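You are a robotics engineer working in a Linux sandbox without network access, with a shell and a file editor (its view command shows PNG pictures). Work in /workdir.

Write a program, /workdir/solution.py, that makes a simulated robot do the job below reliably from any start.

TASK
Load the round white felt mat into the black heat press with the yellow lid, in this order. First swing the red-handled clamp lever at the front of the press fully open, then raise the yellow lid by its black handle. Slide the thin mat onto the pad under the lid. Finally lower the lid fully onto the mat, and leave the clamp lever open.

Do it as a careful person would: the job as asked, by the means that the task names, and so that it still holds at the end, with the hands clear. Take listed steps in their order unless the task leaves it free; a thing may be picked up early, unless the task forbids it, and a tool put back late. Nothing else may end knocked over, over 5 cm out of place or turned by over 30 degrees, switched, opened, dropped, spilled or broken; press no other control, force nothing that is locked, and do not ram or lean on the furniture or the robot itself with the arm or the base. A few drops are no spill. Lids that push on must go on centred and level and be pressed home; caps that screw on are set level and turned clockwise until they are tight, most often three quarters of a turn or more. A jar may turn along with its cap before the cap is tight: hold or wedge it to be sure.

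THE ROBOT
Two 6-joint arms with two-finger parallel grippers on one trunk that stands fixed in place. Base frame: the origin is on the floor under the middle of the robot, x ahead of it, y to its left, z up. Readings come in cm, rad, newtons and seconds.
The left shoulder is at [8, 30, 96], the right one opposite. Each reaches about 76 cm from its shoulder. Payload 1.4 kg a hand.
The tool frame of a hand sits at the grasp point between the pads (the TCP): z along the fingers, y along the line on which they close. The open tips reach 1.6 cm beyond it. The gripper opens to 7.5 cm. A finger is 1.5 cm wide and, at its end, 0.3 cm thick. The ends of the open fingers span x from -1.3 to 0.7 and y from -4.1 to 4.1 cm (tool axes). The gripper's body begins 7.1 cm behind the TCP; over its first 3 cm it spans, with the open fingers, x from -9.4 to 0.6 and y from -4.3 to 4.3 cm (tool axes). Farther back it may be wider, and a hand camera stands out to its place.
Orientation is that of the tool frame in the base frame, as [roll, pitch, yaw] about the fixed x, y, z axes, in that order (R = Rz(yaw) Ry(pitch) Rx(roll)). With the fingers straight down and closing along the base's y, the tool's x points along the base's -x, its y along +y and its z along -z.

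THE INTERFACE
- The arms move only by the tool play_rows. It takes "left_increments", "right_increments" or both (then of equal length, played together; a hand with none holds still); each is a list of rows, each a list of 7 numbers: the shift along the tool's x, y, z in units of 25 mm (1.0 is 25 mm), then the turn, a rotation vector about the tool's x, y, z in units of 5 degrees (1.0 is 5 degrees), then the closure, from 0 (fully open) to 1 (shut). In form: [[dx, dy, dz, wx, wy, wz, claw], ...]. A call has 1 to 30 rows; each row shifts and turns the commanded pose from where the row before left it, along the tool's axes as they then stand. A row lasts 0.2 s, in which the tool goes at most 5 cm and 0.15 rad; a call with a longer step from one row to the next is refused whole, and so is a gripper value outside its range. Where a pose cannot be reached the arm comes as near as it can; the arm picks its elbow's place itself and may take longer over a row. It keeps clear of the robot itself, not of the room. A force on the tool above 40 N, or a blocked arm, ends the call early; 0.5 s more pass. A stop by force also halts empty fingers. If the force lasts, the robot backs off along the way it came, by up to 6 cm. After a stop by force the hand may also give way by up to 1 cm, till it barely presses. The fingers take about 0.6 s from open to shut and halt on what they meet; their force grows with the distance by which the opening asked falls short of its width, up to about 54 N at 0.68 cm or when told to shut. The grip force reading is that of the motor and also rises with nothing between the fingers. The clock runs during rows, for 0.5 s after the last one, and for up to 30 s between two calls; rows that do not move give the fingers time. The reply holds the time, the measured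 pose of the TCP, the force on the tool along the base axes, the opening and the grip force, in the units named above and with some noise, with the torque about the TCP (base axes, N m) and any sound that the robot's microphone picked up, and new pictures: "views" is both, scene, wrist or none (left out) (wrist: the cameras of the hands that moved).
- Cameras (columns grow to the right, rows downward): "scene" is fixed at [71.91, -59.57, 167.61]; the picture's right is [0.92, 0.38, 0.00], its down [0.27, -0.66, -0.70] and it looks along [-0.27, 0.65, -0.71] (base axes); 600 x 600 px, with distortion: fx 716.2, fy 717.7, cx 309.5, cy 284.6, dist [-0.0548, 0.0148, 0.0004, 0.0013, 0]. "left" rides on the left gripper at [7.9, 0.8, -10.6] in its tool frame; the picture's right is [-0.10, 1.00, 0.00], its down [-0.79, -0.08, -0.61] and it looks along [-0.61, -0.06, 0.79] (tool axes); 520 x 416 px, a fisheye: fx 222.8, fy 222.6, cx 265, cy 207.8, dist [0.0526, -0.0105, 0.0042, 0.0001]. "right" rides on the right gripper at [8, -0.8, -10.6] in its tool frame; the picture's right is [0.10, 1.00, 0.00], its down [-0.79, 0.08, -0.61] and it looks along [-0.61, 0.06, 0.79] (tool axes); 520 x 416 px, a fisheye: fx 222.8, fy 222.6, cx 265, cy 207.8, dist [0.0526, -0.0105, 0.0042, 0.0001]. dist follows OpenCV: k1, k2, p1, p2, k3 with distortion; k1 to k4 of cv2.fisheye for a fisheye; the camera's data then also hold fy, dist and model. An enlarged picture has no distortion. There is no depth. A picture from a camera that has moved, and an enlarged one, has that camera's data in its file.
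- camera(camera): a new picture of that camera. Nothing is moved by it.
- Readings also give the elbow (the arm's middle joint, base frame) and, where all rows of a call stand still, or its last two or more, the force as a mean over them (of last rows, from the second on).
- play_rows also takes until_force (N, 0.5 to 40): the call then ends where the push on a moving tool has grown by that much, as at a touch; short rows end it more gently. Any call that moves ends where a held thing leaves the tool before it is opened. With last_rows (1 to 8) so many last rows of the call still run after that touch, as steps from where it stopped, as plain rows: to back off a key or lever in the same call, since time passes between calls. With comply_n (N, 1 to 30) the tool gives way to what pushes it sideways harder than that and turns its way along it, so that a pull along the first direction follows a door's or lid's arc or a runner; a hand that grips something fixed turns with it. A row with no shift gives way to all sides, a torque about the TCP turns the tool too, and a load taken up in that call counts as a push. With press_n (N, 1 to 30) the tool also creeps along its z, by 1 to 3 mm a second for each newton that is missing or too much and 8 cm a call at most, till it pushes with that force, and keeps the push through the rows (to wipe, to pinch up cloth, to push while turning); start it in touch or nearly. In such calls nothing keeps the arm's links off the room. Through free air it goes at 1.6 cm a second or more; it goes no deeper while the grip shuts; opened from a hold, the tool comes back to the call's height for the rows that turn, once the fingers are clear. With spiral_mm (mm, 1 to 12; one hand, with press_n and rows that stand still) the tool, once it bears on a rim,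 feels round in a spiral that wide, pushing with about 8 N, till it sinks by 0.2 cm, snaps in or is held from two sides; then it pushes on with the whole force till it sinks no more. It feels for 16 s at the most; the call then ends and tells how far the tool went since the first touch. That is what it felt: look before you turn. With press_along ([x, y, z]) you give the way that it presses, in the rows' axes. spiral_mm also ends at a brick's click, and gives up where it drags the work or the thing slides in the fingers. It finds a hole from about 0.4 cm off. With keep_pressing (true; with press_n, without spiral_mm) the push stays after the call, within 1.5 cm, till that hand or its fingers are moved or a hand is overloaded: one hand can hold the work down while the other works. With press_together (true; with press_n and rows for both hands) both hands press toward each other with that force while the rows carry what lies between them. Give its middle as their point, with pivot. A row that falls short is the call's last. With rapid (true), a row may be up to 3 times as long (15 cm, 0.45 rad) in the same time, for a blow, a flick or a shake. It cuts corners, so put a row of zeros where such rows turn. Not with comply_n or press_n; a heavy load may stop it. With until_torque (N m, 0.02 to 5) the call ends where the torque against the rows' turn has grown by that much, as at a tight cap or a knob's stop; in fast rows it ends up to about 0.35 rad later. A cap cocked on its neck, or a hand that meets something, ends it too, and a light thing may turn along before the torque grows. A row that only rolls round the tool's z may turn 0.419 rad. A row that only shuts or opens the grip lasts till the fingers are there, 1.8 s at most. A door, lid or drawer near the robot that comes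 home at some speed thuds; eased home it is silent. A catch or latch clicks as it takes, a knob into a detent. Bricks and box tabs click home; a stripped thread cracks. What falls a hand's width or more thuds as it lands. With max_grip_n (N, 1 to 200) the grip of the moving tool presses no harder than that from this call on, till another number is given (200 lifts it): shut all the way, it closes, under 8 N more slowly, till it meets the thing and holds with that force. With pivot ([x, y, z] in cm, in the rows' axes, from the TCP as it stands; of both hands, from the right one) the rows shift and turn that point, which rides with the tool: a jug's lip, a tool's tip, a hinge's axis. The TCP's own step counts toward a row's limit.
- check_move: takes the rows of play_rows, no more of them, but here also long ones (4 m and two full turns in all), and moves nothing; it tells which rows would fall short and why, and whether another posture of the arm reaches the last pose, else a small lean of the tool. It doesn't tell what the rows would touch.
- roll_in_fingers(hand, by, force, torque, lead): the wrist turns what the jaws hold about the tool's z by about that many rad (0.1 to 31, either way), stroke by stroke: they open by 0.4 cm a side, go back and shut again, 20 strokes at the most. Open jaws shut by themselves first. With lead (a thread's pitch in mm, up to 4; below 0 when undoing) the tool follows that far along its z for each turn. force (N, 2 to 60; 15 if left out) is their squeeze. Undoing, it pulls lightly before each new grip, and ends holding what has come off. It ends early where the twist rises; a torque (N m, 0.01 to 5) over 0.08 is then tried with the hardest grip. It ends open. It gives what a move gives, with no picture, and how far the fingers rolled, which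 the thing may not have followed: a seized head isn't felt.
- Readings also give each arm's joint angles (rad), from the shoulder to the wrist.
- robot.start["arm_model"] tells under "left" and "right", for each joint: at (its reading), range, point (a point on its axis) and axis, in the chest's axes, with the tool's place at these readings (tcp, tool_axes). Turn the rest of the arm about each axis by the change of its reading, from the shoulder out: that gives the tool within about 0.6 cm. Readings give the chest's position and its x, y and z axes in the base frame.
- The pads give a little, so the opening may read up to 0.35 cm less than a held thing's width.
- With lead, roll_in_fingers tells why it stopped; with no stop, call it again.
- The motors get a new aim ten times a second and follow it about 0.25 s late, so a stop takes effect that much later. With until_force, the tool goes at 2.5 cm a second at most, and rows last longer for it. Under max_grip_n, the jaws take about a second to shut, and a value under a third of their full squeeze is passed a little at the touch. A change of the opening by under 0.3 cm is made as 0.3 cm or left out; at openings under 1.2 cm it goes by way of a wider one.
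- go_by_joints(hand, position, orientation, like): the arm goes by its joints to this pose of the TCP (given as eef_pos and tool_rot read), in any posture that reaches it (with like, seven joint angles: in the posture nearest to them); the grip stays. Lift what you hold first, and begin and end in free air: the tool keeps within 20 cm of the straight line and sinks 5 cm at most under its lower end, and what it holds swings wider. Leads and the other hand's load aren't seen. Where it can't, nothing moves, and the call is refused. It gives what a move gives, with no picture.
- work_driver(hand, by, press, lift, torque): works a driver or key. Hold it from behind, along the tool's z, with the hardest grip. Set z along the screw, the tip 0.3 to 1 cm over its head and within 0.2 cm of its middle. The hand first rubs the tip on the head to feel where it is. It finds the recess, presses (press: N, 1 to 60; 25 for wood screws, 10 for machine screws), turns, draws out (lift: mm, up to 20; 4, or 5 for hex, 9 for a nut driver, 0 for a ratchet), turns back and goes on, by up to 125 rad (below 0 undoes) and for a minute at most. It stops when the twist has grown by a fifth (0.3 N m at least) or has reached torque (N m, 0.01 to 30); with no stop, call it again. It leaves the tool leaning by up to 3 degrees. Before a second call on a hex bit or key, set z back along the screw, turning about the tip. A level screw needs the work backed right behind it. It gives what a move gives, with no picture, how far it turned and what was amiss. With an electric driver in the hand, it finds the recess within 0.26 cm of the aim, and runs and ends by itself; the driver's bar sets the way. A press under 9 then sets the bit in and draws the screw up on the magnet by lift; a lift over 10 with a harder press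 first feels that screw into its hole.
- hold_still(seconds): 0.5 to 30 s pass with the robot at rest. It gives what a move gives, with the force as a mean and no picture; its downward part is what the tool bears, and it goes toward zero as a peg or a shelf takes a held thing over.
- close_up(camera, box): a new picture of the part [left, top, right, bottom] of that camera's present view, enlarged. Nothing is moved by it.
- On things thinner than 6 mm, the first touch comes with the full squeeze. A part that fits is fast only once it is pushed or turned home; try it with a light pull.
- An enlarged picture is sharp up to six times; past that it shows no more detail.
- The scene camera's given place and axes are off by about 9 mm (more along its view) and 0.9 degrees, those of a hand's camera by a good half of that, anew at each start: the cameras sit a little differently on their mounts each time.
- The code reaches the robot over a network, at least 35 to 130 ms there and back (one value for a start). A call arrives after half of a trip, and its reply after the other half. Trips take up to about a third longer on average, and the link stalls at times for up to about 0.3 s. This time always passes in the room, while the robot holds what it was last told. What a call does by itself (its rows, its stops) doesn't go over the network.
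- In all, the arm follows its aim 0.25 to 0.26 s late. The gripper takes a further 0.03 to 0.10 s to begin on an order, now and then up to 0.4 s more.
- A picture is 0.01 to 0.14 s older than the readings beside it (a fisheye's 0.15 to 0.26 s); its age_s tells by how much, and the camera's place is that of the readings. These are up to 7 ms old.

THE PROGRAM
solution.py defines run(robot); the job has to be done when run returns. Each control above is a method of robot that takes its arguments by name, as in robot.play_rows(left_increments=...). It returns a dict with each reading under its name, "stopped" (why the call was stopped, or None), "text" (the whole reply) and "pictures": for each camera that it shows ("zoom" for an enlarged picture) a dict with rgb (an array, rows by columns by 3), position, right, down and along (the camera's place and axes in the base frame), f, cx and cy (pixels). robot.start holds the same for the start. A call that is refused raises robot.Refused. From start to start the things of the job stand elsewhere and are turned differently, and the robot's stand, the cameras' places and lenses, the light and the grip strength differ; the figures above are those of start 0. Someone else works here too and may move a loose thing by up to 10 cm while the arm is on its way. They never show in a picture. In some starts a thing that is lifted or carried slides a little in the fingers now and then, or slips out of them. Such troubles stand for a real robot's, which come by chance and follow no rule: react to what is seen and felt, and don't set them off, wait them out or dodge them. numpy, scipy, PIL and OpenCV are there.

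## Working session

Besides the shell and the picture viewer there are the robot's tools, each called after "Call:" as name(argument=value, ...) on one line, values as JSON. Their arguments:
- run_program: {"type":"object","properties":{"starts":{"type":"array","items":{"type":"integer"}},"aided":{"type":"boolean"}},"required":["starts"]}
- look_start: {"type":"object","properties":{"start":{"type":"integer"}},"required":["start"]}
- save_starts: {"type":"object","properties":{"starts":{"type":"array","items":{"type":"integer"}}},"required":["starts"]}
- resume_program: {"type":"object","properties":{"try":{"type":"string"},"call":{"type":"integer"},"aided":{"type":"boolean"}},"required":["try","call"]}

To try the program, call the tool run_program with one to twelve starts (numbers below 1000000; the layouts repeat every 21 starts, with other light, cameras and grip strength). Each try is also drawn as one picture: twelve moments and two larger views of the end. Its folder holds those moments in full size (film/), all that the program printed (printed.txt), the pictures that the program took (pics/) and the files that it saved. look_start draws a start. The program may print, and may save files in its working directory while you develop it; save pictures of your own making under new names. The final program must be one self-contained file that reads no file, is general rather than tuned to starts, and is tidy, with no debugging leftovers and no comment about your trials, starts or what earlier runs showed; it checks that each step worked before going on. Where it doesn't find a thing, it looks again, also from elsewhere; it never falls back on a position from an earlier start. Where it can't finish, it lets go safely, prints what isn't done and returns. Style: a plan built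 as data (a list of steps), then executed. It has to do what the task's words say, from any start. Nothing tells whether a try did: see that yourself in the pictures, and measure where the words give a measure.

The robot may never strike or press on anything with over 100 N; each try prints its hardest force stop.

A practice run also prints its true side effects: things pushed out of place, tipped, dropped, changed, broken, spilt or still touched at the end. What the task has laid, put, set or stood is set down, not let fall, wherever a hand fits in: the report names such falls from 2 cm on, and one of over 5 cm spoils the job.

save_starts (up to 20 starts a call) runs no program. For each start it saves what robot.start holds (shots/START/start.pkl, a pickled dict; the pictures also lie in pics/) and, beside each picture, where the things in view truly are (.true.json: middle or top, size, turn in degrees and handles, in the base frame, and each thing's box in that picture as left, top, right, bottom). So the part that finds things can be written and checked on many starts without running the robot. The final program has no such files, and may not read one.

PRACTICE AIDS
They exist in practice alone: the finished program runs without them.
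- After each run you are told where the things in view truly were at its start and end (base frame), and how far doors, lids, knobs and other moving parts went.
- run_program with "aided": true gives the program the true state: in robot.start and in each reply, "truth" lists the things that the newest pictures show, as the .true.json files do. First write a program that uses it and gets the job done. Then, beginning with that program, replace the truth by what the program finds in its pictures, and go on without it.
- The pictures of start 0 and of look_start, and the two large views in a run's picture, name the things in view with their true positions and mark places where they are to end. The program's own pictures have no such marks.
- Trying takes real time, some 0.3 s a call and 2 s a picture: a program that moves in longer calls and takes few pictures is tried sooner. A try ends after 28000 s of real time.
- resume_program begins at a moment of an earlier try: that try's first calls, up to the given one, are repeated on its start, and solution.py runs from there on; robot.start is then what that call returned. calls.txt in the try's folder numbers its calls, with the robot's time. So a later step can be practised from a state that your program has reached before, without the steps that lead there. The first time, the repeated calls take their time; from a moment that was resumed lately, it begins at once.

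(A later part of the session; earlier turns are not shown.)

```bash
cd /workdir; cat src/p5.py src/p6.py
```

```text
# ---------------------------------------------------------------- the steps

LID_GOAL, LID_ENOUGH = 58.0, 53.0
LIFT_MOMENT, LOWER_MOMENT = 5.8, -1.2           # N m that move the lid on its stiff hinge
LIFT_COUPLE = 1.5                               # N m of that which the wrist gives as a twist
HANDLE_GAP = 5.2
# Grips from the side on an upright of the handle, with the lid shut.
HANDLE_GRIPS = [placing(-depth * Z, heading(-side * azimuth, pitch, 0), np.array([HANDLE_X, side * HANDLE_HALF, height]))
                for side in (1, -1) for azimuth in (60, 68, 52, 45, 75)
                for pitch, height, depth in ((0, 13.4, 1.0), (-10, 13.9, 0.5), (-15, 14.2, 0.4))]

FINGERTIP = np.array([0.65, 0.0, 1.6])          # between the corners of the fingers that touch a surface first
SLIDE_GAP, SLIDE_PRESS, SLIDE_PUSH = 3.0, 6.0, 2.5
SLIDE_HEADINGS = [(azimuth, pitch) for pitch in (68, 55, 45, 36) for azimuth in (0, -20, 20, -40, 40)]
SLIDE_SPOTS = np.array([[0, 0, 0], [-2, 0, 0], [-4, 0, 0], [-5.5, 0, 0], [-4.5, 3, 0], [-4.5, -3, 0]])
INSET = 3.9                                     # of the mat's middle from the table's edge, for taking it
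PINCH_GAP, RELEASE_GAP = 5.1, 2.2
PINCH_DEPTH = 3.6                               # of the upper fingertip within the mat's rim
LIFT_PATH = np.array([[0.7, 0, 3], [2.1, 0, 6], [4.2, 0, 9], [7.0, 0, 12]])
HELD_AT = np.array([2.8, 0.0, 7.8])             # the mat's middle in the tool frame
CARRY_HEIGHT = 10.6
CENTRED = 0.35
ON_TABLE, AT_EDGE, IN_HAND, ON_PAD, IN_PLACE = range(5)


def hinge_push(poses, moment, couple):
    """The forces and the torque with which a hand in these poses puts a moment on the lid."""
    arms = (stacked(poses)[0] - HINGE) * [1, 0, 1] / 100
    return np.cross(Y, arms) / length(arms)[:, None] ** 2 * (moment - couple), couple * Y


class Job(Cell):
    """The actions of the job and their checks."""

    def __init__(self, robot):
        super().__init__(robot)
        self.mat = None                         # where its middle was last seen
        self.held = None                        # its middle in the tool frame while it is in the fingers
        self.lifted = []                        # the poses by which it left the table
        self.stage = None                       # how far it has come, if that is known
        self.tolerance = CENTRED

    def let_go(self, arm, gap, away):
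        arm.relax()
        arm.fingers(gap)
        arm.move(shifted(arm.pose, away))

    # -- the press

    def search_views(self):
        yield View(self.robot.start["pictures"]["scene"])
        for bend in (0.0, 0.6, -0.6):
            for arm in self.arms:
                arm.play_joints(between(arm.joints, REST + bend * np.eye(6)[4]))
            yield self.scene()
            yield from (arm.view() for arm in self.arms)

    def locate_press(self):
        self.frame = next(filter(None, map(find_press, self.search_views())), None)
        if self.frame is None:
            raise Trouble("the press is not to be seen")
        for arm in self.arms:
            arm.origin, arm.axes = self.frame
        for arm in self.arms:
            self.park(arm)
            self.look(arm)
        self.survey()

    def press_is_located(self):
        return self.frame is not None and any(self.sightings())

    def open_lever(self):
        ways = [[(lever_point(angle, 12.5), heading(0, pitch - 0.2 * angle, 0))
                 for angle in np.linspace(self.lever, LEVER_TRAVEL + 7, 15)] for pitch in (50, 40, 60)]
        arm, poses = self.choose([[shifted(way[0], [-4, 0, 5])] + way for way in ways], 2.0, touch=["lever"])
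        self.approach(arm, poses[0], FULL_GAP)
        arm.go(poses[1])
        arm.fingers(0, 15)
        if not 1.4 < arm.gap < 2.7:
            raise Trouble("the lever is not in the fingers")
        arm.move(*poses[2:])
        self.lever = LEVER_TRAVEL
        self.let_go(arm, HANDLE_GAP, [-4, 0, 6])

    def lever_is_open(self):
        for seen in self.sightings(measure=True):
            if seen.lever_fit > 0.4:
                self.lever = float(np.clip(seen.lever, 0, LEVER_TRAVEL))
                return self.lever > LEVER_TRAVEL - 4
        return False

    def stroke_end(self, arm, grip, angles, parts):
        """How many of the lid's angles the arm can pass with this grip and then let go, and how well."""
        poses = [swung(grip, HINGE, angle) for angle in angles]
        joints, slack = arm.solve(poses)
        clear, clear_slack = arm.solve([backed(pose, 5) for pose in poses])
        aims = arm.pushing(poses, *self.lid_push(poses, angles[-1]))
        count, worst, best = 0, 1.0, 0.0
        for i, there in enumerate(parts):
            worst = min(worst, 10 * (slack[i] - JOINT_MARGIN), 10 * arm.chain.slack(aims[i]) - 0.15)
            if worst > 0:
                worst = min(worst, self.room(arm, joints[[i]], HANDLE_GAP, ["handle"], parts=there)[0] - 0.4)
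            if worst <= 0:
                break
            if clear_slack[i] > JOINT_MARGIN and self.room(arm, clear[[i]], HANDLE_GAP, parts=there)[0] > 0.5:
                count, best = i + 1, worst
            elif i == 0:
                break
        return count, best

    def lid_push(self, poses, goal):
        return hinge_push(poses, *((LIFT_MOMENT, LIFT_COUPLE) if goal > self.lid else (LOWER_MOMENT, 0.0)))

    def plan_stroke(self, goal):
        """An arm, a grip and the angles through which they take the lid toward the goal."""
        angles = np.linspace(self.lid, goal, int(abs(goal - self.lid) / 2.5) + 2)
        parts = [press_parts(angle, self.lever) for angle in angles]
        for least in (5, 2):
            for arm in self.arms:
                ends = [(*self.stroke_end(arm, grip, angles, parts), grip) for grip in HANDLE_GRIPS]
                count, _, grip = max(ends, key=lambda end: end[0] + 4 * min(end[1], 0.6))
                if count >= min(least, len(angles)):
                    return arm, grip, angles[:count]
        raise Trouble("no hand can take the lid's handle")

    def stroke(self, goal):
        arm, grip, angles = self.plan_stroke(goal)
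        self.approach(arm, backed(swung(grip, HINGE, self.lid), 5), HANDLE_GAP)
        arm.go(swung(grip, HINGE, self.lid))
        arm.fingers(0)
        if not 1.3 < arm.gap < 2.8:
            raise Trouble("the lid's handle is not in the fingers")
        poses = [swung(grip, HINGE, angle) for angle in [self.lid] * 3 + list(angles)]
        forces, torque = self.lid_push(poses, goal)
        shares = np.minimum(np.arange(1, len(poses) + 1) / 4, 1)[:, None]
        aims = arm.pushing(poses, shares * forces, shares * torque)
        if arm.play_joints(aims, step=1.2) and angles[-1] == 0:
            arm.play_joints(arm.pushing(poses[-1:], 2.2 * forces[-1:]), step=0.7)
        before, after = swung(grip, HINGE, 0)[0] - HINGE, arm.pose[0] - HINGE
        self.lid = float(np.clip(np.degrees(np.arctan2(after[2], -after[0]) - np.arctan2(before[2], -before[0])), 0, LID_TRAVEL))
        self.let_go(arm, HANDLE_GAP, -5 * arm.pose[1][:, 2])

    def lid_angle(self):
        for seen in self.sightings(measure=True):
            if seen.lid_fit > 0.5:
                self.lid = float(np.clip(seen.lid, 0, LID_TRAVEL))
                return self.lid
        raise Trouble("the lid is not to be seen")

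    def raise_lid(self):
        self.stroke(LID_GOAL)

    def lid_is_up(self):
        return self.lid_angle() > LID_ENOUGH

    def lower_lid(self):
        self.stroke(0.0)

    def lid_is_down(self):
        return self.lid_angle() < 1.5

    # -- the mat

    def mat_in(self, view):
        place = find_mat(view, PAD_TOP, np.arange(-9, 10), np.arange(-10, 11)) if self.lid > 30 else None
        return find_mat(view, 0, np.arange(-26, 16), np.arange(-40, 41)) if place is None else place

    def locate_mat(self):
        places = (self.mat_in(seen.view) for seen in self.sightings())
        self.mat = next((place for place in places if place is not None), None)
        if self.mat is None:
            raise Trouble("the mat is not to be seen")
        return self.mat

    def mat_nearby(self, view):
        """How far the mat lies, in this view, from where it was last seen."""
        near = np.arange(-12, 13)
        place = find_mat(view, self.mat[2] - MAT_THICKNESS, self.mat[0] + near, self.mat[1] + near)
        if place is None or length(place - self.mat) > 2.5:
            raise Trouble("the mat is no longer where it was")
        return place - self.mat

    def bears(self, places):
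        """Whether there is pad or table under all these places on the mat, so that it can be pressed there."""
        if places[0, 2] > 1:
            return np.abs(places[:, :2]).max() < PAD_HALF - 1.8
        return all(x > self.edge_at(y) + 1.8 for x, y, _ in places)

    def slide_mat(self, goal):
        """Set the fingertips on the mat and draw it along till its middle is over the goal."""
        ways = []
        for spot, (azimuth, pitch) in itertools.product(SLIDE_SPOTS, SLIDE_HEADINGS):
            places = np.array([self.mat, np.append(goal, self.mat[2])]) + spot
            if self.bears(places):
                first, last = (placing(FINGERTIP, heading(azimuth, pitch, 0), place) for place in places)
                ways.append([backed(first, 7), first, last, backed(shifted(last, 1.5 * Z), 5)])
        arm, (over, first, last, clear) = self.choose(ways, SLIDE_GAP, touch=["table", "pad"])
        first = shifted(first, self.mat_nearby(self.approach(arm, over, SLIDE_GAP)))
        arm.go(shifted(first, 1.0 * Z))
        self.mat_nearby(arm.view())

        def fingertip():
            return (arm.pose[0] + arm.pose[1] @ FINGERTIP) * [1, 1, 0]

        def push(poses, force):
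            if not arm.play_joints(arm.pushing(poses, force), step=0.7):
                raise Trouble("the mat does not slide")

        down, way = -SLIDE_PRESS * Z, last[0] - first[0]
        push([first], down)
        end, lead = fingertip() + way, np.zeros(3)
        push(glide(first, last, 6), down + SLIDE_PUSH * unit(way))
        for _ in range(4):
            miss = end - fingertip()
            if not 0.2 < length(miss) < 4:
                break
            lead = lead + miss
            push([shifted(last, lead)], down + SLIDE_PUSH * unit(way))
        here = placing(FINGERTIP, last[1], fingertip() + self.mat[2] * Z)
        push([here, here, shifted(here, 1.5 * Z)], np.outer([1, 0, 0], down))
        arm.move(clear)

    def edge_at(self, y):
        fit, x, slope = self.edge
        if fit < 0.45:
            raise Trouble("the table's edge is not to be seen")
        return x + slope * y

    def ways_to_pad(self, start, held, side):
        """Ways on which the held mat is levelled and goes in over the pad, the fingers staying outside it."""
        for pitch, (entry, azimuth) in itertools.product((12, 15), ((30, 45), (20, 45), (25, 55), (20, 35), (35, 65))):
            outer, inner = (heading(-side * angle, pitch, -90 * side) for angle in (entry, azimuth))
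            outside = placing(held, outer, np.array([-9, side * 23, CARRY_HEIGHT]))
            tip = side * (inner @ (1.6 * Z - held))[1] - 0.8 * abs(inner[1, 0])
            inside = placing(held, inner, np.array([0, side * (PAD_HALF + 0.7 - max(tip, 3.5)), CARRY_HEIGHT]))
            down = shifted(inside, (BASE_TOP + 1.8 - inside[0][2]) * Z)
            yield glide(start, outside, 5, held) + glide(outside, inside, 5, held) + [down, backed(down, 5)]

    def best_way_to_pad(self, arm, start, held, side):
        rated = [(min(self.rate(arm, way, RELEASE_GAP, touch=["base", "pad"]), 1.5), way)
                 for way in self.ways_to_pad(start, held, side)]
        return max(rated, key=lambda entry: entry[0])

    def best_pinch(self, mat):
        """The rating, the arm and the poses for taking a mat that hangs over the table's edge at this place."""
        side, options = np.sign(mat[1]), []
        table = Box("table", [self.edge_at(mat[1]), -100, -3], [100, 100, 0])
        for arm, pitch, turn in itertools.product(self.arms, (40, 46), (0, 10, 20)):
            hand = heading(side * (turn - 50), pitch, -110 * side)
            upper_tip = np.array([0, 1.25 * np.sign(hand[2, 1]), 1.6])
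            pinch = placing(upper_tip, hand, mat - about(Z, side * (turn - 20)) @ X * (MAT_RADIUS - PINCH_DEPTH))
            before = shifted(backed(pinch, 3), 2 * Z)
            poses = [shifted(before, 6 * Z), before, pinch] + [shifted(pinch, step) for step in LIFT_PATH]
            rate = self.rate(arm, poses, PINCH_GAP, touch=["table"], table=table)
            if rate > 0:
                rate = min(rate, self.best_way_to_pad(arm, poses[-1], HELD_AT, side)[0], 1.0)
            options.append((rate, arm, poses))
        return max(options, key=lambda option: option[0])

    def draw_mat_to_edge(self):
        places = [np.array([self.edge_at(y) + INSET, y, MAT_THICKNESS]) for y in np.sign(self.mat[1]) * np.array([24, 23, 26, 29])]
        self.slide_mat(max(places, key=lambda place: self.best_pinch(place)[0])[:2])

    def take_mat(self):
        rate, arm, poses = self.best_pinch(self.mat)
        self.mat_nearby(self.approach(arm, poses[0], PINCH_GAP))
        arm.go(poses[1])
        shift = self.mat_nearby(arm.view())
        self.lifted = [shifted(pose, shift) for pose in poses[2:]]
        arm.go(self.lifted[0], step=1.0)
        arm.fingers(0, 12)
        self.held = HELD_AT
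        arm.move(*self.lifted[1:], step=1.0)
        arm.fingers(0)

    def lay_mat_on_pad(self):
        arm, side = self.arm, np.sign(self.mat[1])

        def best_way():
            rate, way = self.best_way_to_pad(arm, arm.pose, self.held, side)
            if rate <= 0:
                raise Trouble("the hand cannot bring the mat to the pad")
            return way

        way = best_way()
        arm.go(*way[:5])
        self.look(arm)
        seen = self.survey()
        if seen:
            position, turn = arm.pose
            near = np.arange(-4, 5)
            place = find_mat(seen.view.within(position, turn[:, [2, 0, 1]]), -MAT_THICKNESS, self.held[2] + near, self.held[0] + near)
            self.held = self.held if place is None else place[[1, 2, 0]]
        way = best_way()
        arm.go(*way[4:8])
        self.look(arm)
        inside, down, clear = way[-3:]
        arm.go(inside)
        tilt = np.sqrt(1 - inside[1][2, 1] ** 2)
        arm.go(shifted(inside, (PAD_TOP + MAT_THICKNESS + MAT_RADIUS * tilt - CARRY_HEIGHT) * Z), step=0.7)
        arm.fingers(RELEASE_GAP)
        self.held = None
        arm.move(down, step=0.7)
        arm.move(clear, shifted(clear, 6 * Z), step=1.0)

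    def centre_mat(self):
        self.tolerance += 0.15
        self.slide_mat([0.0, 0.0])

    def inspect_mat(self):
        if self.held is not None and 0.1 < self.arm.gap < 0.8:
            return IN_HAND
        self.held = None
        x, y, z = self.locate_mat()
        if z > 1:
            return IN_PLACE if np.hypot(x, y) < self.tolerance else ON_PAD
        overhangs = abs(x - self.edge_at(y) - INSET) < 1.0 and abs(y) > BASE_HALF + MAT_RADIUS + 0.5
        return AT_EDGE if overhangs and self.best_pinch(self.mat)[0] > 0 else ON_TABLE

    def mat_has_come(self, stage):
        if self.stage is None:
            self.stage = self.inspect_mat()
        return self.stage >= stage

    # -- the end, and what to do after trouble

    def fold_arms(self):
        for arm in self.arms:
            self.park(arm)

    def arms_are_folded(self):
        return all(np.abs(arm.joints - REST).max() < 0.1 for arm in self.arms)

    def recover(self):
        """Stop pushing, let go of the press and get the hand away from what it is close to."""
        arm = self.arm
        arm.relax()
        if self.frame is None or self.held is not None:
            return
        if arm.asked_gap == 0:
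            arm.fingers(HANDLE_GAP)
        ways = [shifted(backed(arm.pose, back), up * Z) for back, up in ((0, 0), (4, 0), (4, 3), (0, 4))]
        arm.move(max(ways, key=lambda pose: self.rate(arm, [pose], arm.gap)))

    def put_mat_back(self):
        if self.held is not None:
            self.arm.move(*glide(self.arm.pose, shifted(self.lifted[-1], 3 * Z), 6, self.held), *self.lifted[::-1], step=1.0)
            self.held = None
            self.let_go(self.arm, PINCH_GAP, 2 * Z - 5 * self.arm.pose[1][:, 2])


# ---------------------------------------------------------------- the plan

# A step acts until its check passes, `tries` times at most.  After each act the checks go on from
# the step that lies `back` places earlier, so that a mat that has moved or slipped is fetched anew.
Step = namedtuple("Step", "name act check tries back")

PLAN = [
    Step("find the press", Job.locate_press, Job.press_is_located, 2, 0),
    Step("open the clamp lever", Job.open_lever, Job.lever_is_open, 4, 0),
    Step("raise the lid", Job.raise_lid, Job.lid_is_up, 8, 0),
    Step("draw the mat to the table's edge", Job.draw_mat_to_edge, lambda job: job.mat_has_come(AT_EDGE), 12, 0),
    Step("take the mat", Job.take_mat, lambda job: job.mat_has_come(IN_HAND), 8, 1),
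    Step("lay the mat on the pad", Job.lay_mat_on_pad, lambda job: job.mat_has_come(ON_PAD), 6, 2),
    Step("slide the mat to the middle of the pad", Job.centre_mat, lambda job: job.mat_has_come(IN_PLACE), 7, 3),
    Step("lower the lid", Job.lower_lid, Job.lid_is_down, 6, 0),
    Step("take the hands away", Job.fold_arms, Job.arms_are_folded, 3, 0),
]


def attempt(job, action):
    """The action's result; after trouble the hand is made safe and the result is False."""
    troubles = (Trouble, job.robot.Refused)
    try:
        return action(job)
    except troubles as trouble:
        print(f"trouble: {trouble}")
        with contextlib.suppress(*troubles):
            job.recover()
        return False


def execute(job, plan):
    """Work through the plan; returns the steps that are left undone."""
    tries, index = Counter(), 0
    while index < len(plan):
        step = plan[index]
        if attempt(job, step.check):
            index += 1
        elif tries[step.name] == step.tries:
            break
        else:
            print(step.name)
            tries[step.name] += 1
            attempt(job, step.act)
            job.stage = None
            index -= step.back
    return plan[index:]


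def run(robot):
    job = Job(robot)
    undone = execute(job, PLAN)
    if undone:
        attempt(job, Job.put_mat_back)
        attempt(job, Job.fold_arms)
        print("not done:", "; ".join(step.name for step in undone))
    else:
        print("done: the mat lies on the pad, the lid is down and the clamp lever is open")
```

```bash
cd /workdir; cat dev/tail.py; cat dev/mont.py; cat dev/base.py; cat dev/t4.py; ls runs/025_start9; ls runs/025_start9/pics | head -300 | tr '\n' ' '
```

```text
# ======== DEV TAIL
import functools, pickle, traceback
np.set_printoptions(precision=2, suppress=True, linewidth=200)
class Spy:
    def __init__(s, robot):
        s.r = robot; s.start = robot.start; s.Refused = robot.Refused; s.T = {}; s.t = 0; s.n = 0; s.last = None; s.fr = None; s.upd(robot.start); s.fmax = 0
        if 'arm_model' not in s.start: s.start = dict(s.start, **START0)
    def upd(s, r):
        for t in r.get('truth', []) or []: s.T[t['name']] = t
        s.t = r.get('time_s', s.t); s.last = r
    def __getattr__(s, k):
        f = getattr(s.r, k)
        def g(**kw):
            r = f(**kw); s.n += 1; s.upd(r)
            if r.get('stopped'): print('   !! STOP call', s.n, str(r['stopped'])[:160])
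            if r.get('sound'): print('   sound', r['sound'])
            for sd in ('left', 'right'):
                if sd + '_increments' in kw: s.fmax = max(s.fmax, float(np.linalg.norm(r[sd + '_force'])))
            return r
        return g
    def frame(s):
        h = s.T['heat press']; a = np.radians(h['yaw'] + 90); u = np.array([np.cos(a), np.sin(a), 0])
        o = np.array(h['centre']) - 3 * u; o[2] = h['foot_top_z'][0]
        return o, np.column_stack([u, np.cross(Z, u), Z])
    def truth(s):
        if 'heat press' not in s.T: return ''
        if s.fr is None: s.fr = s.frame()
        o, F = s.fr; g = lambda n, k: s.T.get(n, {}).get(k); m = g('felt slipmat', 'centre')
        return f"TRUE lever={g('heat press clamp lever','now')} lid={g('heat press lid','now')} mat={None if m is None else ((np.array(m)-o)@F).round(1)} tilt={g('felt slipmat','tilt')}"
VERBOSE = 1
def wrap(cls, name, after):
    f = getattr(cls, name)
    @functools.wraps(f)
    def g(self, *a, **k):
        r = f(self, *a, **k); after(self, r, *a); return r
    setattr(cls, name, g)
def att(R):
    z = R[:, 2]; return '(%d,%d)' % (round(np.degrees(np.arctan2(z[1], z[0]))), round(np.degrees(-np.arcsin(z[2]))))
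def after_look(j, r, arm, *k):
    if VERBOSE or r is None: print(f'  look c{j.robot.n} {arm.side[0]} {arm.pose[0].round(1)}{att(arm.pose[1])}', None if r is None else 'fit %.2f %.2f %.2f lid %.1f lever %.1f' % (*r[3:], r.lid, r.lever), 'org', arm.origin.round(1), 'tw', np.degrees(rotation_vector(arm.twist)).round(1))
def after_survey(j, r, *k):
    if VERBOSE or r is None: print(f'  survey c{j.robot.n}', None if r is None else 'fit %.2f %.2f %.2f lid %.1f lever %.1f' % (*r[3:], r.lid, r.lever), np.array(j.edge))
wrap(Cell, 'look', after_look); wrap(Cell, 'survey', after_survey)
wrap(Job, 'locate_mat', lambda j, r: print('  mat', r, j.robot.truth()))
wrap(Job, 'mat_nearby', lambda j, r, arm: VERBOSE and print('  near', j.mat + r, j.robot.truth()))
wrap(Job, 'plan_stroke', lambda j, r, goal: print('  stroke', r[0].side, att(r[1][1]), r[2][[0, -1]]))
wrap(Arm, 'fingers', lambda a, r, *k: VERBOSE and print(f'  fingers c{a.robot.n} {k} gap {a.gap} at {a.pose[0]}'))
_attempt = attempt
def attempt(job, action):
    job.robot.fmax = 0
    r = _attempt(job, action)
    if r is None: print(f'  -> c{job.robot.n} t={job.robot.t} Fmax={job.robot.fmax:.0f} lid={job.lid:.1f} held={job.held}')
    elif action.__name__ != '<lambda>': print('  check', action.__name__, r, f'lid={job.lid:.1f} lever={job.lever:.1f}', job.robot.truth())
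    return r
_run = run
FIRST, LAST = 0, 99
def run(robot):
    robot = Spy(robot)
    if FIRST == 0 and LAST == 99: return _run(robot)
    if FIRST: 
        robot.start = dict(robot.start, pictures={c: robot.camera(camera=c)['pictures'][c] for c in ('left', 'right', 'scene')})
    job = Job(robot)
    if FIRST: resume(job)
    print(execute(job, PLAN[FIRST:LAST]))
START0={'arm_model': {'left': {'at': [0.00559, 0.13509, 0.0, 2.06315, 0.94021, 1.57725, -0.00367], 'range': [[-2.58309, 3.01942], [-1.53589, 2.05949], [0.0, 0.0], [0.03491, 3.05433], [-1.53589, 1.53589], [0.03491, 3.10669], [-2.05949, 2.05949]], 'point': [[6.0, 30.0, -4.09], [8.0, 29.99, 0.0], [8.0, 29.99, 0.0], [11.56, 29.97, 26.16], [34.91, 29.83, 16.63], [38.89, 29.82, 9.25], [34.95, 29.86, 5.7]], 'axis': [[0.0, 0.0, -1.0], [0.0056, 1.0, 0.0], [0.0, 0.0, 0.0], [0.0056, 1.0, 0.0], [0.0056, 1.0, 0.0], [1.0, -0.0056, 0.0031], [-0.0031, -0.0064, 1.0]], 'slides': [False, False, False, False, False, False, False], 'tcp': [30.59, 29.98, -7.41], 'tool_axes': [[-1.0, 0.0093, -0.0031], [0.0093, 0.9999, 0.0064], [0.0031, 0.0064, -1.0]]}, 'right': {'at': [0.00471, 0.46461, 0.0, 1.62839, 1.04632, 1.57795, -0.00541], 'range': [[-2.58309, 3.01942], [-1.53589, 2.05949], [0.0, 0.0], [0.03491, 3.05433], [-1.53589, 1.53589], [0.03491, 3.10669], [-2.05949, 2.05949]], 'point': [[6.0, -30.0, -4.09], [8.0, -29.99, 0.0], [8.0, -29.99, 0.0], [19.83, -29.93, 23.6], [44.06, -29.82, 16.58], [48.02, -29.8, 9.19], [44.08, -29.84, 5.65]], 'axis': [[0.0, 0.0, 1.0], [-0.0047, 1.0, 0.0], [0.0, 0.0, 0.0], [-0.0047, 1.0, 0.0], [-0.0047, 1.0, 0.0], [-1.0, -0.0047, -0.0022], [0.0022, -0.0071, -1.0]], 'slides': [False, False, False, False, False, False, False], 'tcp': [39.71, -29.98, -7.46], 'tool_axes': [[-0.9999, -0.0102, -0.0021], [-0.0102,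 0.9999, -0.0071], [0.0022, -0.0071, -1.0]]}}, 'chest axes': [[1.0, 0.0, 0.0], [0.0, 1.0, 0.0], [0.0, 0.0, 1.0]], 'chest position': [-0.0, -0.01, 95.99]}

def resume(job):
    robot = job.robot; o, F = FRAME
    job.frame = np.array(o, float), np.array(F, float)
    T = robot.T; job.lid = T['heat press lid']['now']; job.lever = 65.
    if 'heat press' not in T: robot.fr = job.frame
    for a in job.arms:
        a.origin, a.axes = job.frame; a.asked_gap = a.gap
        if MOUNTS.get(a.side): a.mount = tuple(np.array(x) for x in MOUNTS[a.side]); a.mount_fit = 1
    job.look(job.arm); job.survey()
c45 = np.sqrt(.5); F45 = [[c45, -c45, 0], [c45, c45, 0], [0, 0, 1]]
FR = {'A': ([67.18, -7.82, 80], F45), 'B': ([70.7, -4.25, 80], F45), 'C': ([67.18, -0.72, 80], F45), 'D': ([52, -53, 80], np.eye(3))}
MOUNTS = {}
wrap(Job, 'fold_arms', lambda j, r: None)
_lp = Job.press_is_located
wrap(Job, 'lid_angle', lambda j, r: pickle.dump({a.side: [x.tolist() for x in a.mount] for a in j.arms}, open('mounts.pkl', 'wb')))
import sys
from PIL import Image, ImageDraw
def mont(files,out,cols=None,w=None):
    ims=[Image.open(f).convert('RGB') for f in files]
    if w: ims=[i.resize((w,int(i.height*w/i.width)),Image.LANCZOS) for i in ims]
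    cols=cols or min(len(ims),3); W=max(i.width for i in ims); H=max(i.height for i in ims)
    M=Image.new('RGB',(W*cols,H*((len(ims)+cols-1)//cols)))
    for k,(i,f) in enumerate(zip(ims,files)):
        ImageDraw.Draw(i).text((2,2),f.split('/')[-1],fill=(0,255,255)); M.paste(i,((k%cols)*W,(k//cols)*H))
    M.save(out)
if __name__=='__main__':
    mont(sys.argv[3:],'/workdir/m.png',int(sys.argv[1]),int(sys.argv[2]))
import numpy as np, cv2, pickle, json
from scipy.spatial.transform import Rotation as Rot

def unit(v):
    v=np.asarray(v,float); return v/np.linalg.norm(v)
def rv(v): return Rot.from_rotvec(np.asarray(v,float)).as_matrix()
def logr(R): return Rot.from_matrix(R).as_rotvec()
def rpy(a): return Rot.from_euler('xyz',a).as_matrix()
def to_rpy(R): return Rot.from_matrix(R).as_euler('xyz')
def frame(z,y):
    z=unit(z); y=unit(np.asarray(y,float)-z*np.dot(y,z)); return np.column_stack([np.cross(y,z),y,z])
def axis_rot(a,t):
    K=np.array([[0,-a[2],a[1]],[a[2],0,-a[0]],[-a[1],a[0],0]])
    return np.eye(3)+np.sin(t)*K+(1-np.cos(t))*K@K

class Kin:
    def __init__(s,start,side):
        m=start['arm_model'][side]; C=np.array(start['chest axes']).T; c=np.array(start['chest position'])
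        k=[i for i,a in enumerate(m['axis']) if np.linalg.norm(a)>0.5]; s.k=k
        s.at=np.array(m['at'])[k]; s.lim=np.array(m['range'])[k]
        s.pt=np.array(m['point'])[k]@C.T+c; s.ax=np.array([unit(a) for a in np.array(m['axis'])[k]@C.T])
        s.p0=C@np.array(m['tcp'])+c; U,_,V=np.linalg.svd(C@np.array(m['tool_axes']).T); s.R0=U@V
    def fk(s,q,full=False):
        R=np.eye(3); t=np.zeros(3); P=[];A=[]
        for i in range(6):
            P.append(R@s.pt[i]+t); A.append(R@s.ax[i])
            Ri=axis_rot(s.ax[i],q[i]-s.at[i]); t=t+R@(s.pt[i]-Ri@s.pt[i]); R=R@Ri
        p=R@s.p0+t; Rt=R@s.R0
        return (p,Rt,np.array(P),np.array(A)) if full else (p,Rt)
    def ik(s,p,R,q,margin=0.0,it=60):
        q=np.array(q,float); lo=s.lim[:,0]+margin; hi=s.lim[:,1]-margin
        for _ in range(it):
            pc,Rc,P,A=s.fk(q,True)
            e=np.r_[p-pc,20*logr(R@Rc.T)]
            if np.linalg.norm(e)<0.02: break
            J=np.vstack([np.cross(A,pc-P).T,20*A.T])
            d=J.T@np.linalg.solve(J@J.T+1.0*np.eye(6),e)
            q=np.clip(q+d*min(1,0.4/max(abs(d).max(),1e-9)),lo,hi)
        pc,Rc=s.fk(q)
        return q,np.linalg.norm(np.r_[p-pc,20*logr(R@Rc.T)])

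class Cam:
    def __init__(s,d):
        s.rgb=d.get('rgb'); s.p=np.array(d['position'],float)
        U,_,V=np.linalg.svd(np.column_stack([d['right'],d['down'],d['along']])); s.R=U@V
        s.K=np.array([[d['f'],0,d['cx']],[0,d.get('fy',d['f']),d['cy']],[0,0,1.]])
        s.model=d.get('model'); s.dist=np.array(d.get('dist',[0,0,0,0,0]),float)
    def proj(s,X):
        Y=(np.atleast_2d(X)-s.p)@s.R
        if s.model=='fisheye':
            r=np.hypot(Y[:,0],Y[:,1])+1e-12; t=np.arctan2(r,Y[:,2]); k=s.dist
            td=t*(1+k[0]*t**2+k[1]*t**4+k[2]*t**6+k[3]*t**8); xy=Y[:,:2]*(td/r)[:,None]
        else:
            x=Y[:,0]/Y[:,2]; y=Y[:,1]/Y[:,2]; r2=x*x+y*y; k1,k2,p1,p2,k3=s.dist
            g=1+k1*r2+k2*r2**2+k3*r2**3
            xy=np.c_[x*g+2*p1*x*y+p2*(r2+2*x*x),y*g+p1*(r2+2*y*y)+2*p2*x*y]
        return xy*[s.K[0,0],s.K[1,1]]+s.K[:2,2]
    def rays(s,uv):
        uv=np.atleast_2d(np.asarray(uv,float)); xy=(uv-s.K[:2,2])/[s.K[0,0],s.K[1,1]]
        if s.model=='fisheye':
            td=np.hypot(xy[:,0],xy[:,1])+1e-12; t=td.copy(); k=s.dist
            for _ in range(8): t=td/(1+k[0]*t**2+k[1]*t**4+k[2]*t**6+k[3]*t**8)
            Y=np.c_[xy*(np.sin(t)/td)[:,None],np.cos(t)]
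        else:
            n=cv2.undistortPoints(uv.reshape(-1,1,2),s.K,s.dist).reshape(-1,2)
            Y=np.c_[n,np.ones(len(n))]; Y/=np.linalg.norm(Y,axis=1)[:,None]
        return Y@s.R.T
    def on_z(s,uv,z):
        r=s.rays(uv); return s.p+r*((z-s.p[2])/r[:,2])[:,None]

def load(s):
    d=pickle.load(open(f'/workdir/shots/{s}/start.pkl','rb')); T={}
    for c in ['scene','left','right']:
        for t in json.load(open(f'/workdir/shots/{s}/pics/000_{c}.true.json'))['things']: T.setdefault(t['name'],t)
    return d,T
def press_frame(T):
    h=T['heat press']; a=np.radians(h['yaw']+90); u=np.array([np.cos(a),np.sin(a),0]); v=np.array([-u[1],u[0],0])
    o=np.array(h['centre'])-3*u; o[2]=h['foot_top_z'][0]
    return o,np.column_stack([u,v,[0,0,1]])
import sys,time
from base import load,press_frame
exec(''.join(open(f'/workdir/src/p{i}.py').read() for i in(1,2,3,4)))
np.set_printoptions(precision=2,suppress=True,linewidth=200)
class Fake:
    def __init__(s,d): s.start=d
def cell(s,cls=None):
    d,T=load(s); c=(cls or Cell)(Fake(d)); o,F=press_frame(T)
    for a in c.arms: a.origin,a.axes=o,F
    c.frame=(o,F); c.edge=(1,-21.9,0); c.T=T
    return c
if __name__=='__main__':
  for s in(0,1,12,9):
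    c=cell(s)
    for a in c.arms:
        p=a.chain.forward(REST[None])[0][0]
        t=time.time(); r=c.route(a,REST,7.5)
        print(s,a.side,p,(p-a.origin)@a.axes,c.room(a,np.array([a.joints,REST]),7.5),len(r),round(time.time()-t,2),[round(c.rate(a,[P],7.5),1) for P in LOOKOUTS])
calls.txt
film
film.png
mounts.pkl
pics
printed.txt
solution.py
000_left.json 000_left.png 000_right.json 000_right.png 000_scene.json 000_scene.png 003_right.json 003_right.png 005_left.json 005_left.png 006_scene.json 006_scene.png 007_right.json 007_right.png 008_scene.json 008_scene.png 011_right.json 011_right.png 028_scene.json 028_scene.png 029_scene.json 029_scene.png 033_right.json 033_right.png 050_scene.json 050_scene.png 052_right.json 052_right.png 057_right.json 057_right.png 073_scene.json 073_scene.png 074_right.json 074_right.png 075_scene.json 075_scene.png 078_right.json 078_right.png 081_right.json 081_right.png 087_right.json 087_right.png 098_right.json 098_right.png 101_right.json 101_right.png 109_right.json 109_right.png 119_right.json 119_right.png 120_scene.json 120_scene.png 126_right.json 126_right.png 139_right.json 139_right.png 141_right.json 141_right.png 143_right.json 143_right.png 145_right.json 145_right.png 149_right.json 149_right.png 150_scene.json 150_scene.png 152_right.json 152_right.png 153_scene.json 153_scene.png 155_right.json 155_right.png 156_scene.json 156_scene.png 158_right.json 158_right.png 160_right.json 160_right.png 166_right.json 166_right.png 168_right.json 168_right.png 171_right.json 171_right.png 174_right.json 174_right.png 175_scene.json 175_scene.png 177_right.json 177_right.png 178_scene.json 178_scene.png 180_right.json 180_right.png 182_right.json 182_right.png 184_right.json 184_right.png 186_right.json 186_right.png 193_right.json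 193_right.png 203_right.json 203_right.png 205_right.json 205_right.png 207_right.json 207_right.png 209_right.json 209_right.png 215_right.json 215_right.png 219_right.json 219_right.png 220_scene.json 220_scene.png 222_right.json 222_right.png 224_right.json 224_right.png 230_right.json 230_right.png 240_right.json 240_right.png 241_scene.json 241_scene.png 244_right.json 244_right.png 257_scene.json 257_scene.png 259_right.json 259_right.png 269_scene.json 269_scene.png 
```

```bash
cd /workdir; cat runs/025_start9/printed.txt
```

```text
  check press_is_located False lid=0.0 lever=0.0 TRUE lever=-0.0 lid=-0.0 mat=[-2.9 25.8  0.1] tilt=0
find the press
  look c2 r [-25.9  22.3  21.5](3,55) fit 0.72 0.74 0.79 lid 0.0 lever 0.0 org [ 52.3 -52.3  79.7] tw [-2.1 -1.   4.7]
  look c4 l [-30.   83.2  20.8](2,58) fit 0.80 0.66 0.00 lid -0.0 lever 0.0 org [ 56.8 -52.9  80.3] tw [-1.4  1.7 -1. ]
  survey c5 fit 0.80 0.84 0.41 lid -0.0 lever 0.0 [  1.66 -21.7    0.  ]
  -> c5 t=11.6 Fmax=5 lid=0.0 held=None
  look c6 r [-26.1  22.7  21.2](2,55) fit 0.73 0.75 0.71 lid 0.0 lever 0.0 org [ 52.5 -52.6  79.9] tw [-1.9 -1.3  4.5]
  check press_is_located True lid=0.0 lever=0.0 TRUE lever=-0.0 lid=-0.0 mat=[-2.9 25.8  0.1] tilt=0
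  survey c7 fit 0.79 0.83 0.41 lid -0.6 lever 0.5 [  1.68 -21.6   -0.  ]
  check lever_is_open False lid=0.0 lever=0.5 TRUE lever=-0.0 lid=-0.0 mat=[-2.9 25.8  0.1] tilt=0
open the clamp lever
  look c9 r [-19.7   0.5  24. ](0,49) fit 0.76 0.83 0.45 lid 0.0 lever 0.5 org [ 52.3 -52.7  80. ] tw [-1.5 -2.5  4.5]
  fingers c18 (0, 15) gap 1.99 at [-15.27   0.02  19.32]
  fingers c21 (5.2,) gap 5.18 at [-24.8   -0.07  10.02]
  -> c22 t=37.9 Fmax=11 lid=0.0 held=None
  survey c23 fit 0.82 0.83 0.59 lid -0.7 lever 65.7 [  1.68 -21.6   -0.  ]
  check lever_is_open True lid=0.0 lever=65.0 TRUE lever=65.0 lid=-0.0 mat=[-2.9 25.8  0.1] tilt=0
  survey c24 fit 0.82 0.83 0.59 lid -0.7 lever 65.7 [  1.68 -21.6   -0.  ]
  check lid_is_up False lid=0.0 lever=65.0 TRUE lever=65.0 lid=-0.0 mat=[-2.9 25.8  0.1] tilt=0
raise the lid
  stroke right (-60,0) [ 0.   50.75]
  look c27 r [-9.9  9.7 13.7](-60,2) fit 0.61 0.76 0.28 lid 0.0 lever 65.0 org [ 51.9 -52.2  79.7] tw [-1.9 -1.3  4.3]
  fingers c36 (0,) gap 2.07 at [-7.6   5.86 13.53]
  fingers c39 (5.2,) gap 5.18 at [ 0.2   5.97 29.56]
  -> c40 t=67.8 Fmax=26 lid=48.7 held=None
  survey c41 fit 0.75 0.93 0.53 lid 45.9 lever 64.9 [  1.71 -21.5    0.  ]
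  check lid_is_up False lid=45.9 lever=65.0 TRUE lever=65.0 lid=46.6 mat=[-2.9 25.8  0.1] tilt=0
raise the lid
  stroke right (-60,-10) [45.92 58.  ]
  look c43 r [-1.9 11.9 29.1](-62,13) fit 0.81 0.90 0.00 lid 45.9 lever 65.0 org [ 52.1 -53.1  80.7] tw [-1.3 -0.8  4.8]
  look c47 r [-2.  10.5 30.2](-61,14) fit 0.85 0.86 0.00 lid 45.9 lever 65.0 org [ 52.1 -52.9  80.5] tw [-1.4 -1.   4.3]
  fingers c56 (0,) gap 2.1 at [ 0.4   6.46 28.79]
  fingers c59 (5.2,) gap 5.21 at [ 3.2   6.68 30.93]
  -> c60 t=89.5 Fmax=31 lid=55.7 held=None
  survey c61 fit 0.69 0.81 0.56 lid 54.5 lever 65.5 [  1.71 -21.5    0.  ]
  check lid_is_up True lid=54.5 lever=65.0 TRUE lever=65.0 lid=55.4 mat=[-2.9 25.8  0.1] tilt=0
  look c62 r [ 1.4 10.7 32. ](-67,19) fit 0.71 0.86 0.00 lid 54.5 lever 65.0 org [ 52.3 -52.6  80.7] tw [-1.6 -1.   4.6]
  survey c63 fit 0.69 0.80 0.56 lid 54.5 lever 65.0 [  1.71 -21.5    0.  ]
  look c65 r [-27.5   4.   31.3](-12,44) fit 0.58 0.68 0.86 lid 54.5 lever 65.0 org [ 51.9 -52.7  79.6] tw [-0.9 -1.3  4.8]
  mat [-2.73 25.86  0.3 ] TRUE lever=65.0 lid=55.4 mat=[-2.9 25.8  0.1] tilt=0
draw the mat to the table's edge
  look c67 r [-6.3 25.7  8.6](6,68) fit 0.72 0.30 0.00 lid 54.5 lever 65.0 org [ 52.5 -52.4  79.7] tw [-2.6 -1.6  4.5]
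  near [-2.77 25.7   0.3 ] TRUE lever=65.0 lid=55.4 mat=[-2.9 25.8  0.1] tilt=0
  near [-2.93 25.34  0.3 ] TRUE lever=65.0 lid=55.4 mat=[-2.9 25.8  0.1] tilt=0
  -> c81 t=123.8 Fmax=8 lid=54.5 held=None
  look c82 r [-18.9  24.1   7.8](0,68) fit 0.61 0.00 0.00 lid 54.5 lever 65.0 org [ 52.  -52.5  80.1] tw [-2.6 -1.6  4.6]
  mat [-17.1   23.95   0.3 ] TRUE lever=65.0 lid=55.4 mat=[-17.4  24.3   0.1] tilt=0
take the mat
  look c84 r [-25.5  27.8   9.4](-49,40) fit 0.73 0.42 0.00 lid 54.5 lever 65.0 org [ 52.6 -51.6  80.9] tw [-1.4 -2.1  6.4]
  near [-17.25  23.71   0.3 ] TRUE lever=65.0 lid=55.4 mat=[-17.4  24.3   0.1] tilt=0
  near [-17.48  23.59   0.3 ] TRUE lever=65.0 lid=55.4 mat=[-17.4  24.3   0.1] tilt=0
  fingers c95 (0, 12) gap 2.3 at [-23.72  26.33   0.64]
  fingers c97 (0,) gap 0.22 at [-16.96  26.4   11.85]
  -> c97 t=144.2 Fmax=6 lid=54.5 held=[2.8 0.  7.8]
lay the mat on the pad
  look c100 r [-13.4  28.7  13.3](-21,11) fit 0.62 0.45 0.00 lid 54.5 lever 65.0 org [ 50.7 -52.1  79.9] tw [-0.5 -1.3  5.4]
  survey c101 fit 0.70 0.82 0.56 lid 54.5 lever 65.0 [  1.71 -21.5    0.  ]
  look c107 r [-11.2  16.7  12.7](-39,16) fit 0.66 0.89 0.00 lid 54.5 lever 65.0 org [ 52.3 -52.6  79.5] tw [-1.4 -1.8  3.6]
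  fingers c115 (2.2,) gap 2.21 at [-5.65 10.62 11.27]
  -> c117 t=166.7 Fmax=8 lid=54.5 held=None
  look c118 r [-9.9 13.6 12.6](-44,13) fit 0.57 0.83 0.00 lid 54.5 lever 65.0 org [ 52.8 -52.2  80.8] tw [ 0.7 -2.7  5.1]
  mat [-0.98  8.56  7.5 ] TRUE lever=65.0 lid=55.1 mat=[0.5 7.9 7.3] tilt=0
slide the mat to the middle of the pad
  look c120 r [-10.6   9.9  12.4](-40,36) None org [ 52.8 -52.2  80.8] tw [ 0.7 -2.7  5.1]
  look c122 r [-10.5   9.8  13.1](-40,36) None org [ 52.8 -52.2  80.8] tw [ 0.7 -2.7  5.1]
trouble: the mat is no longer where it was
  check centre_mat False lid=54.5 lever=65.0 TRUE lever=65.0 lid=55.1 mat=[0.5 7.9 7.3] tilt=0
  look c127 r [-10.5   9.9  13.1](-40,36) None org [ 52.8 -52.2  80.8] tw [ 0.7 -2.7  5.1]
  survey c128 fit 0.70 0.83 0.62 lid 54.5 lever 65.0 [  1.71 -21.5    0.  ]
  look c130 r [-27.8   4.   29.4](-10,46) None org [ 52.8 -52.2  80.8] tw [ 0.7 -2.7  5.1]
  survey c131 fit 0.69 0.83 0.66 lid 54.5 lever 65.0 [  1.71 -21.5    0.  ]
  look c133 r [-24.   20.1  25.9](-25,50) None org [ 52.8 -52.2  80.8] tw [ 0.7 -2.7  5.1]
  survey c134 fit 0.70 0.84 0.62 lid 54.5 lever 65.0 [  1.71 -21.5    0.  ]
  look c136 r [-17.9  32.5  25.4](-33,59) fit 0.52 0.40 0.75 lid 54.5 lever 65.0 org [ 52.7 -52.5  79.2] tw [-2.7  1.   5.4]
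  mat [0.34 7.97 7.5 ] TRUE lever=65.0 lid=55.1 mat=[0.5 7.9 7.3] tilt=0
slide the mat to the middle of the pad
  look c138 r [-9.3 11.6 14.3](-40,45) None org [ 52.7 -52.5  79.2] tw [-2.7  1.   5.4]
  look c143 r [-9.4 11.7 14. ](-39,45) None org [ 52.7 -52.5  79.2] tw [-2.7  1.   5.4]
  near [0.44 6.8  7.5 ] TRUE lever=65.0 lid=55.1 mat=[0.5 7.9 7.3] tilt=0
trouble: the mat is no longer where it was
  check centre_mat False lid=54.5 lever=65.0 TRUE lever=65.0 lid=55.1 mat=[0.5 7.9 7.3] tilt=0
  look c151 r [-7.2  8.9 12.9](-40,45) None org [ 52.7 -52.5  79.2] tw [-2.7  1.   5.4]
  survey c152 fit 0.70 0.84 0.66 lid 54.5 lever 65.0 [  1.71 -21.5    0.  ]
  look c154 r [-27.9   3.9  29.5](-10,45) None org [ 52.7 -52.5  79.2] tw [-2.7  1.   5.4]
  survey c155 fit 0.69 0.82 0.66 lid 54.5 lever 65.0 [  1.71 -21.5    0.  ]
  look c157 r [-23.5  20.4  25.4](-25,49) fit 0.48 0.27 0.50 lid 54.5 lever 65.0 org [ 52.2 -52.8  79.8] tw [-1.9 -0.1  4.8]
  mat [0.37 7.92 7.5 ] TRUE lever=65.0 lid=55.1 mat=[0.5 7.9 7.3] tilt=0
slide the mat to the middle of the pad
  look c159 r [-9.3 11.8 14.4](-39,45) None org [ 52.2 -52.8  79.8] tw [-1.9 -0.1  4.8]
  look c161 r [-9.5 11.4 14. ](-40,45) None org [ 52.2 -52.8  79.8] tw [-1.9 -0.1  4.8]
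  near [0.27 7.63 7.5 ] TRUE lever=65.0 lid=55.1 mat=[0.5 7.9 7.3] tilt=0
  near [0.3  7.62 7.5 ] TRUE lever=65.0 lid=55.1 mat=[0.5 7.9 7.3] tilt=0
  -> c177 t=235.3 Fmax=12 lid=54.5 held=None
  look c178 r [-8.1  1.9 13.5](-38,43) fit 0.42 0.60 0.00 lid 54.5 lever 65.0 org [ 52.1 -52.3  80.7] tw [-3.  -2.2  4.2]
  mat [0.28 2.45 7.5 ] TRUE lever=65.0 lid=54.8 mat=[1.3 2.3 7.3] tilt=0
slide the mat to the middle of the pad
  look c180 r [-9.3  7.3 13.9](-20,45) None org [ 52.1 -52.3  80.7] tw [-3.  -2.2  4.2]
  look c182 r [-9.5  7.3 14. ](-21,45) None org [ 52.1 -52.3  80.7] tw [-3.  -2.2  4.2]
  near [0.34 2.48 7.5 ] TRUE lever=65.0 lid=54.8 mat=[1.3 2.3 7.3] tilt=0
trouble: the mat is no longer where it was
  check centre_mat False lid=54.5 lever=65.0 TRUE lever=65.0 lid=54.8 mat=[1.3 2.3 7.3] tilt=0
  look c193 r [-7.2  6.8 12.9](-20,45) None org [ 52.1 -52.3  80.7] tw [-3.  -2.2  4.2]
  survey c194 fit 0.68 0.81 0.66 lid 54.5 lever 65.0 [  1.71 -21.5    0.  ]
  look c196 r [-27.8   4.5  30.3](-13,46) fit 0.47 0.44 0.86 lid 54.5 lever 65.0 org [ 52.1 -52.7  79.9] tw [-1.1 -1.8  4.8]
  mat [1.18 2.26 7.5 ] TRUE lever=65.0 lid=54.8 mat=[1.3 2.3 7.3] tilt=0
slide the mat to the middle of the pad
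  look c198 r [-9.9  4.3 14.4](-18,45) fit 0.47 0.08 0.00 lid 54.5 lever 65.0 org [ 52.2 -52.7  79.9] tw [-2.  -1.   5.1]
  near [1.08 2.27 7.5 ] TRUE lever=65.0 lid=54.8 mat=[1.3 2.3 7.3] tilt=0
  near [0.98 2.24 7.5 ] TRUE lever=65.0 lid=54.8 mat=[1.3 2.3 7.3] tilt=0
  -> c212 t=270.4 Fmax=11 lid=54.5 held=None
  look c213 r [-9.4  0.9 14. ](-19,44) fit 0.46 0.36 0.00 lid 54.5 lever 65.0 org [ 52.5 -52.5  80.3] tw [-2.2 -2.3  4.4]
  mat [-0.2   0.12  7.5 ] TRUE lever=65.0 lid=54.4 mat=[0.9 0.3 7.3] tilt=0
  survey c214 fit 0.68 0.86 0.50 lid 52.8 lever 66.8 [  1.71 -21.5    0.  ]
  check lid_is_down False lid=52.8 lever=65.0 TRUE lever=65.0 lid=54.4 mat=[0.9 0.3 7.3] tilt=0
lower the lid
  stroke right (-60,-10) [52.84  9.61]
  look c217 r [-0.  11.1 31.7](-65,17) fit 0.80 0.94 0.00 lid 52.8 lever 65.0 org [ 52.6 -52.7  80.7] tw [-0.6 -0.5  7.7]
  fingers c224 (0,) gap 2.13 at [ 2.51  6.33 30.61]
  fingers c227 (5.2,) gap 5.24 at [-7.53  6.44 17.35]
  -> c228 t=298.6 Fmax=10 lid=8.9 held=None
  survey c229 fit 0.78 0.88 0.56 lid 10.9 lever 65.1 [  1.71 -21.5    0.  ]
  check lid_is_down False lid=10.9 lever=65.0 TRUE lever=65.0 lid=11.2 mat=[0.9 0.3 7.3] tilt=0
lower the lid
  stroke right (-60,0) [10.95  0.  ]
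  look c231 r [-8.8 10.5 17.7](-59,5) fit 0.62 0.69 0.00 lid 10.9 lever 65.0 org [ 52.1 -52.5  80.3] tw [-2.1 -1.7  5. ]
  fingers c235 (0,) gap 2.16 at [-6.93  5.9  17.57]
  fingers c239 (5.2,) gap 5.24 at [-7.76  5.8  13.31]
  -> c240 t=313.6 Fmax=7 lid=0.0 held=None
  survey c241 fit 0.81 0.83 0.56 lid -0.6 lever 65.9 [  1.71 -21.5    0.  ]
  check lid_is_down True lid=0.0 lever=65.0 TRUE lever=65.0 lid=0.1 mat=[0.9 0.3 7.3] tilt=0
  check arms_are_folded False lid=0.0 lever=65.0 TRUE lever=65.0 lid=0.1 mat=[0.9 0.3 7.3] tilt=0
take the hands away
  -> c242 t=320.1 Fmax=1 lid=0.0 held=None
  check arms_are_folded True lid=0.0 lever=65.0 TRUE lever=65.0 lid=0.1 mat=[0.9 0.3 7.3] tilt=0
done: the mat lies on the pad, the lid is down and the clamp lever is open
```

```bash
cd /workdir/runs/025_start9/pics; python3 /workdir/dev/mont.py 3 520 139_right.png 141_right.png 152_right.png 155_right.png 158_right.png 160_right.png 166_right.png 203_right.png 230_right.png
```

```text
(no output)
```

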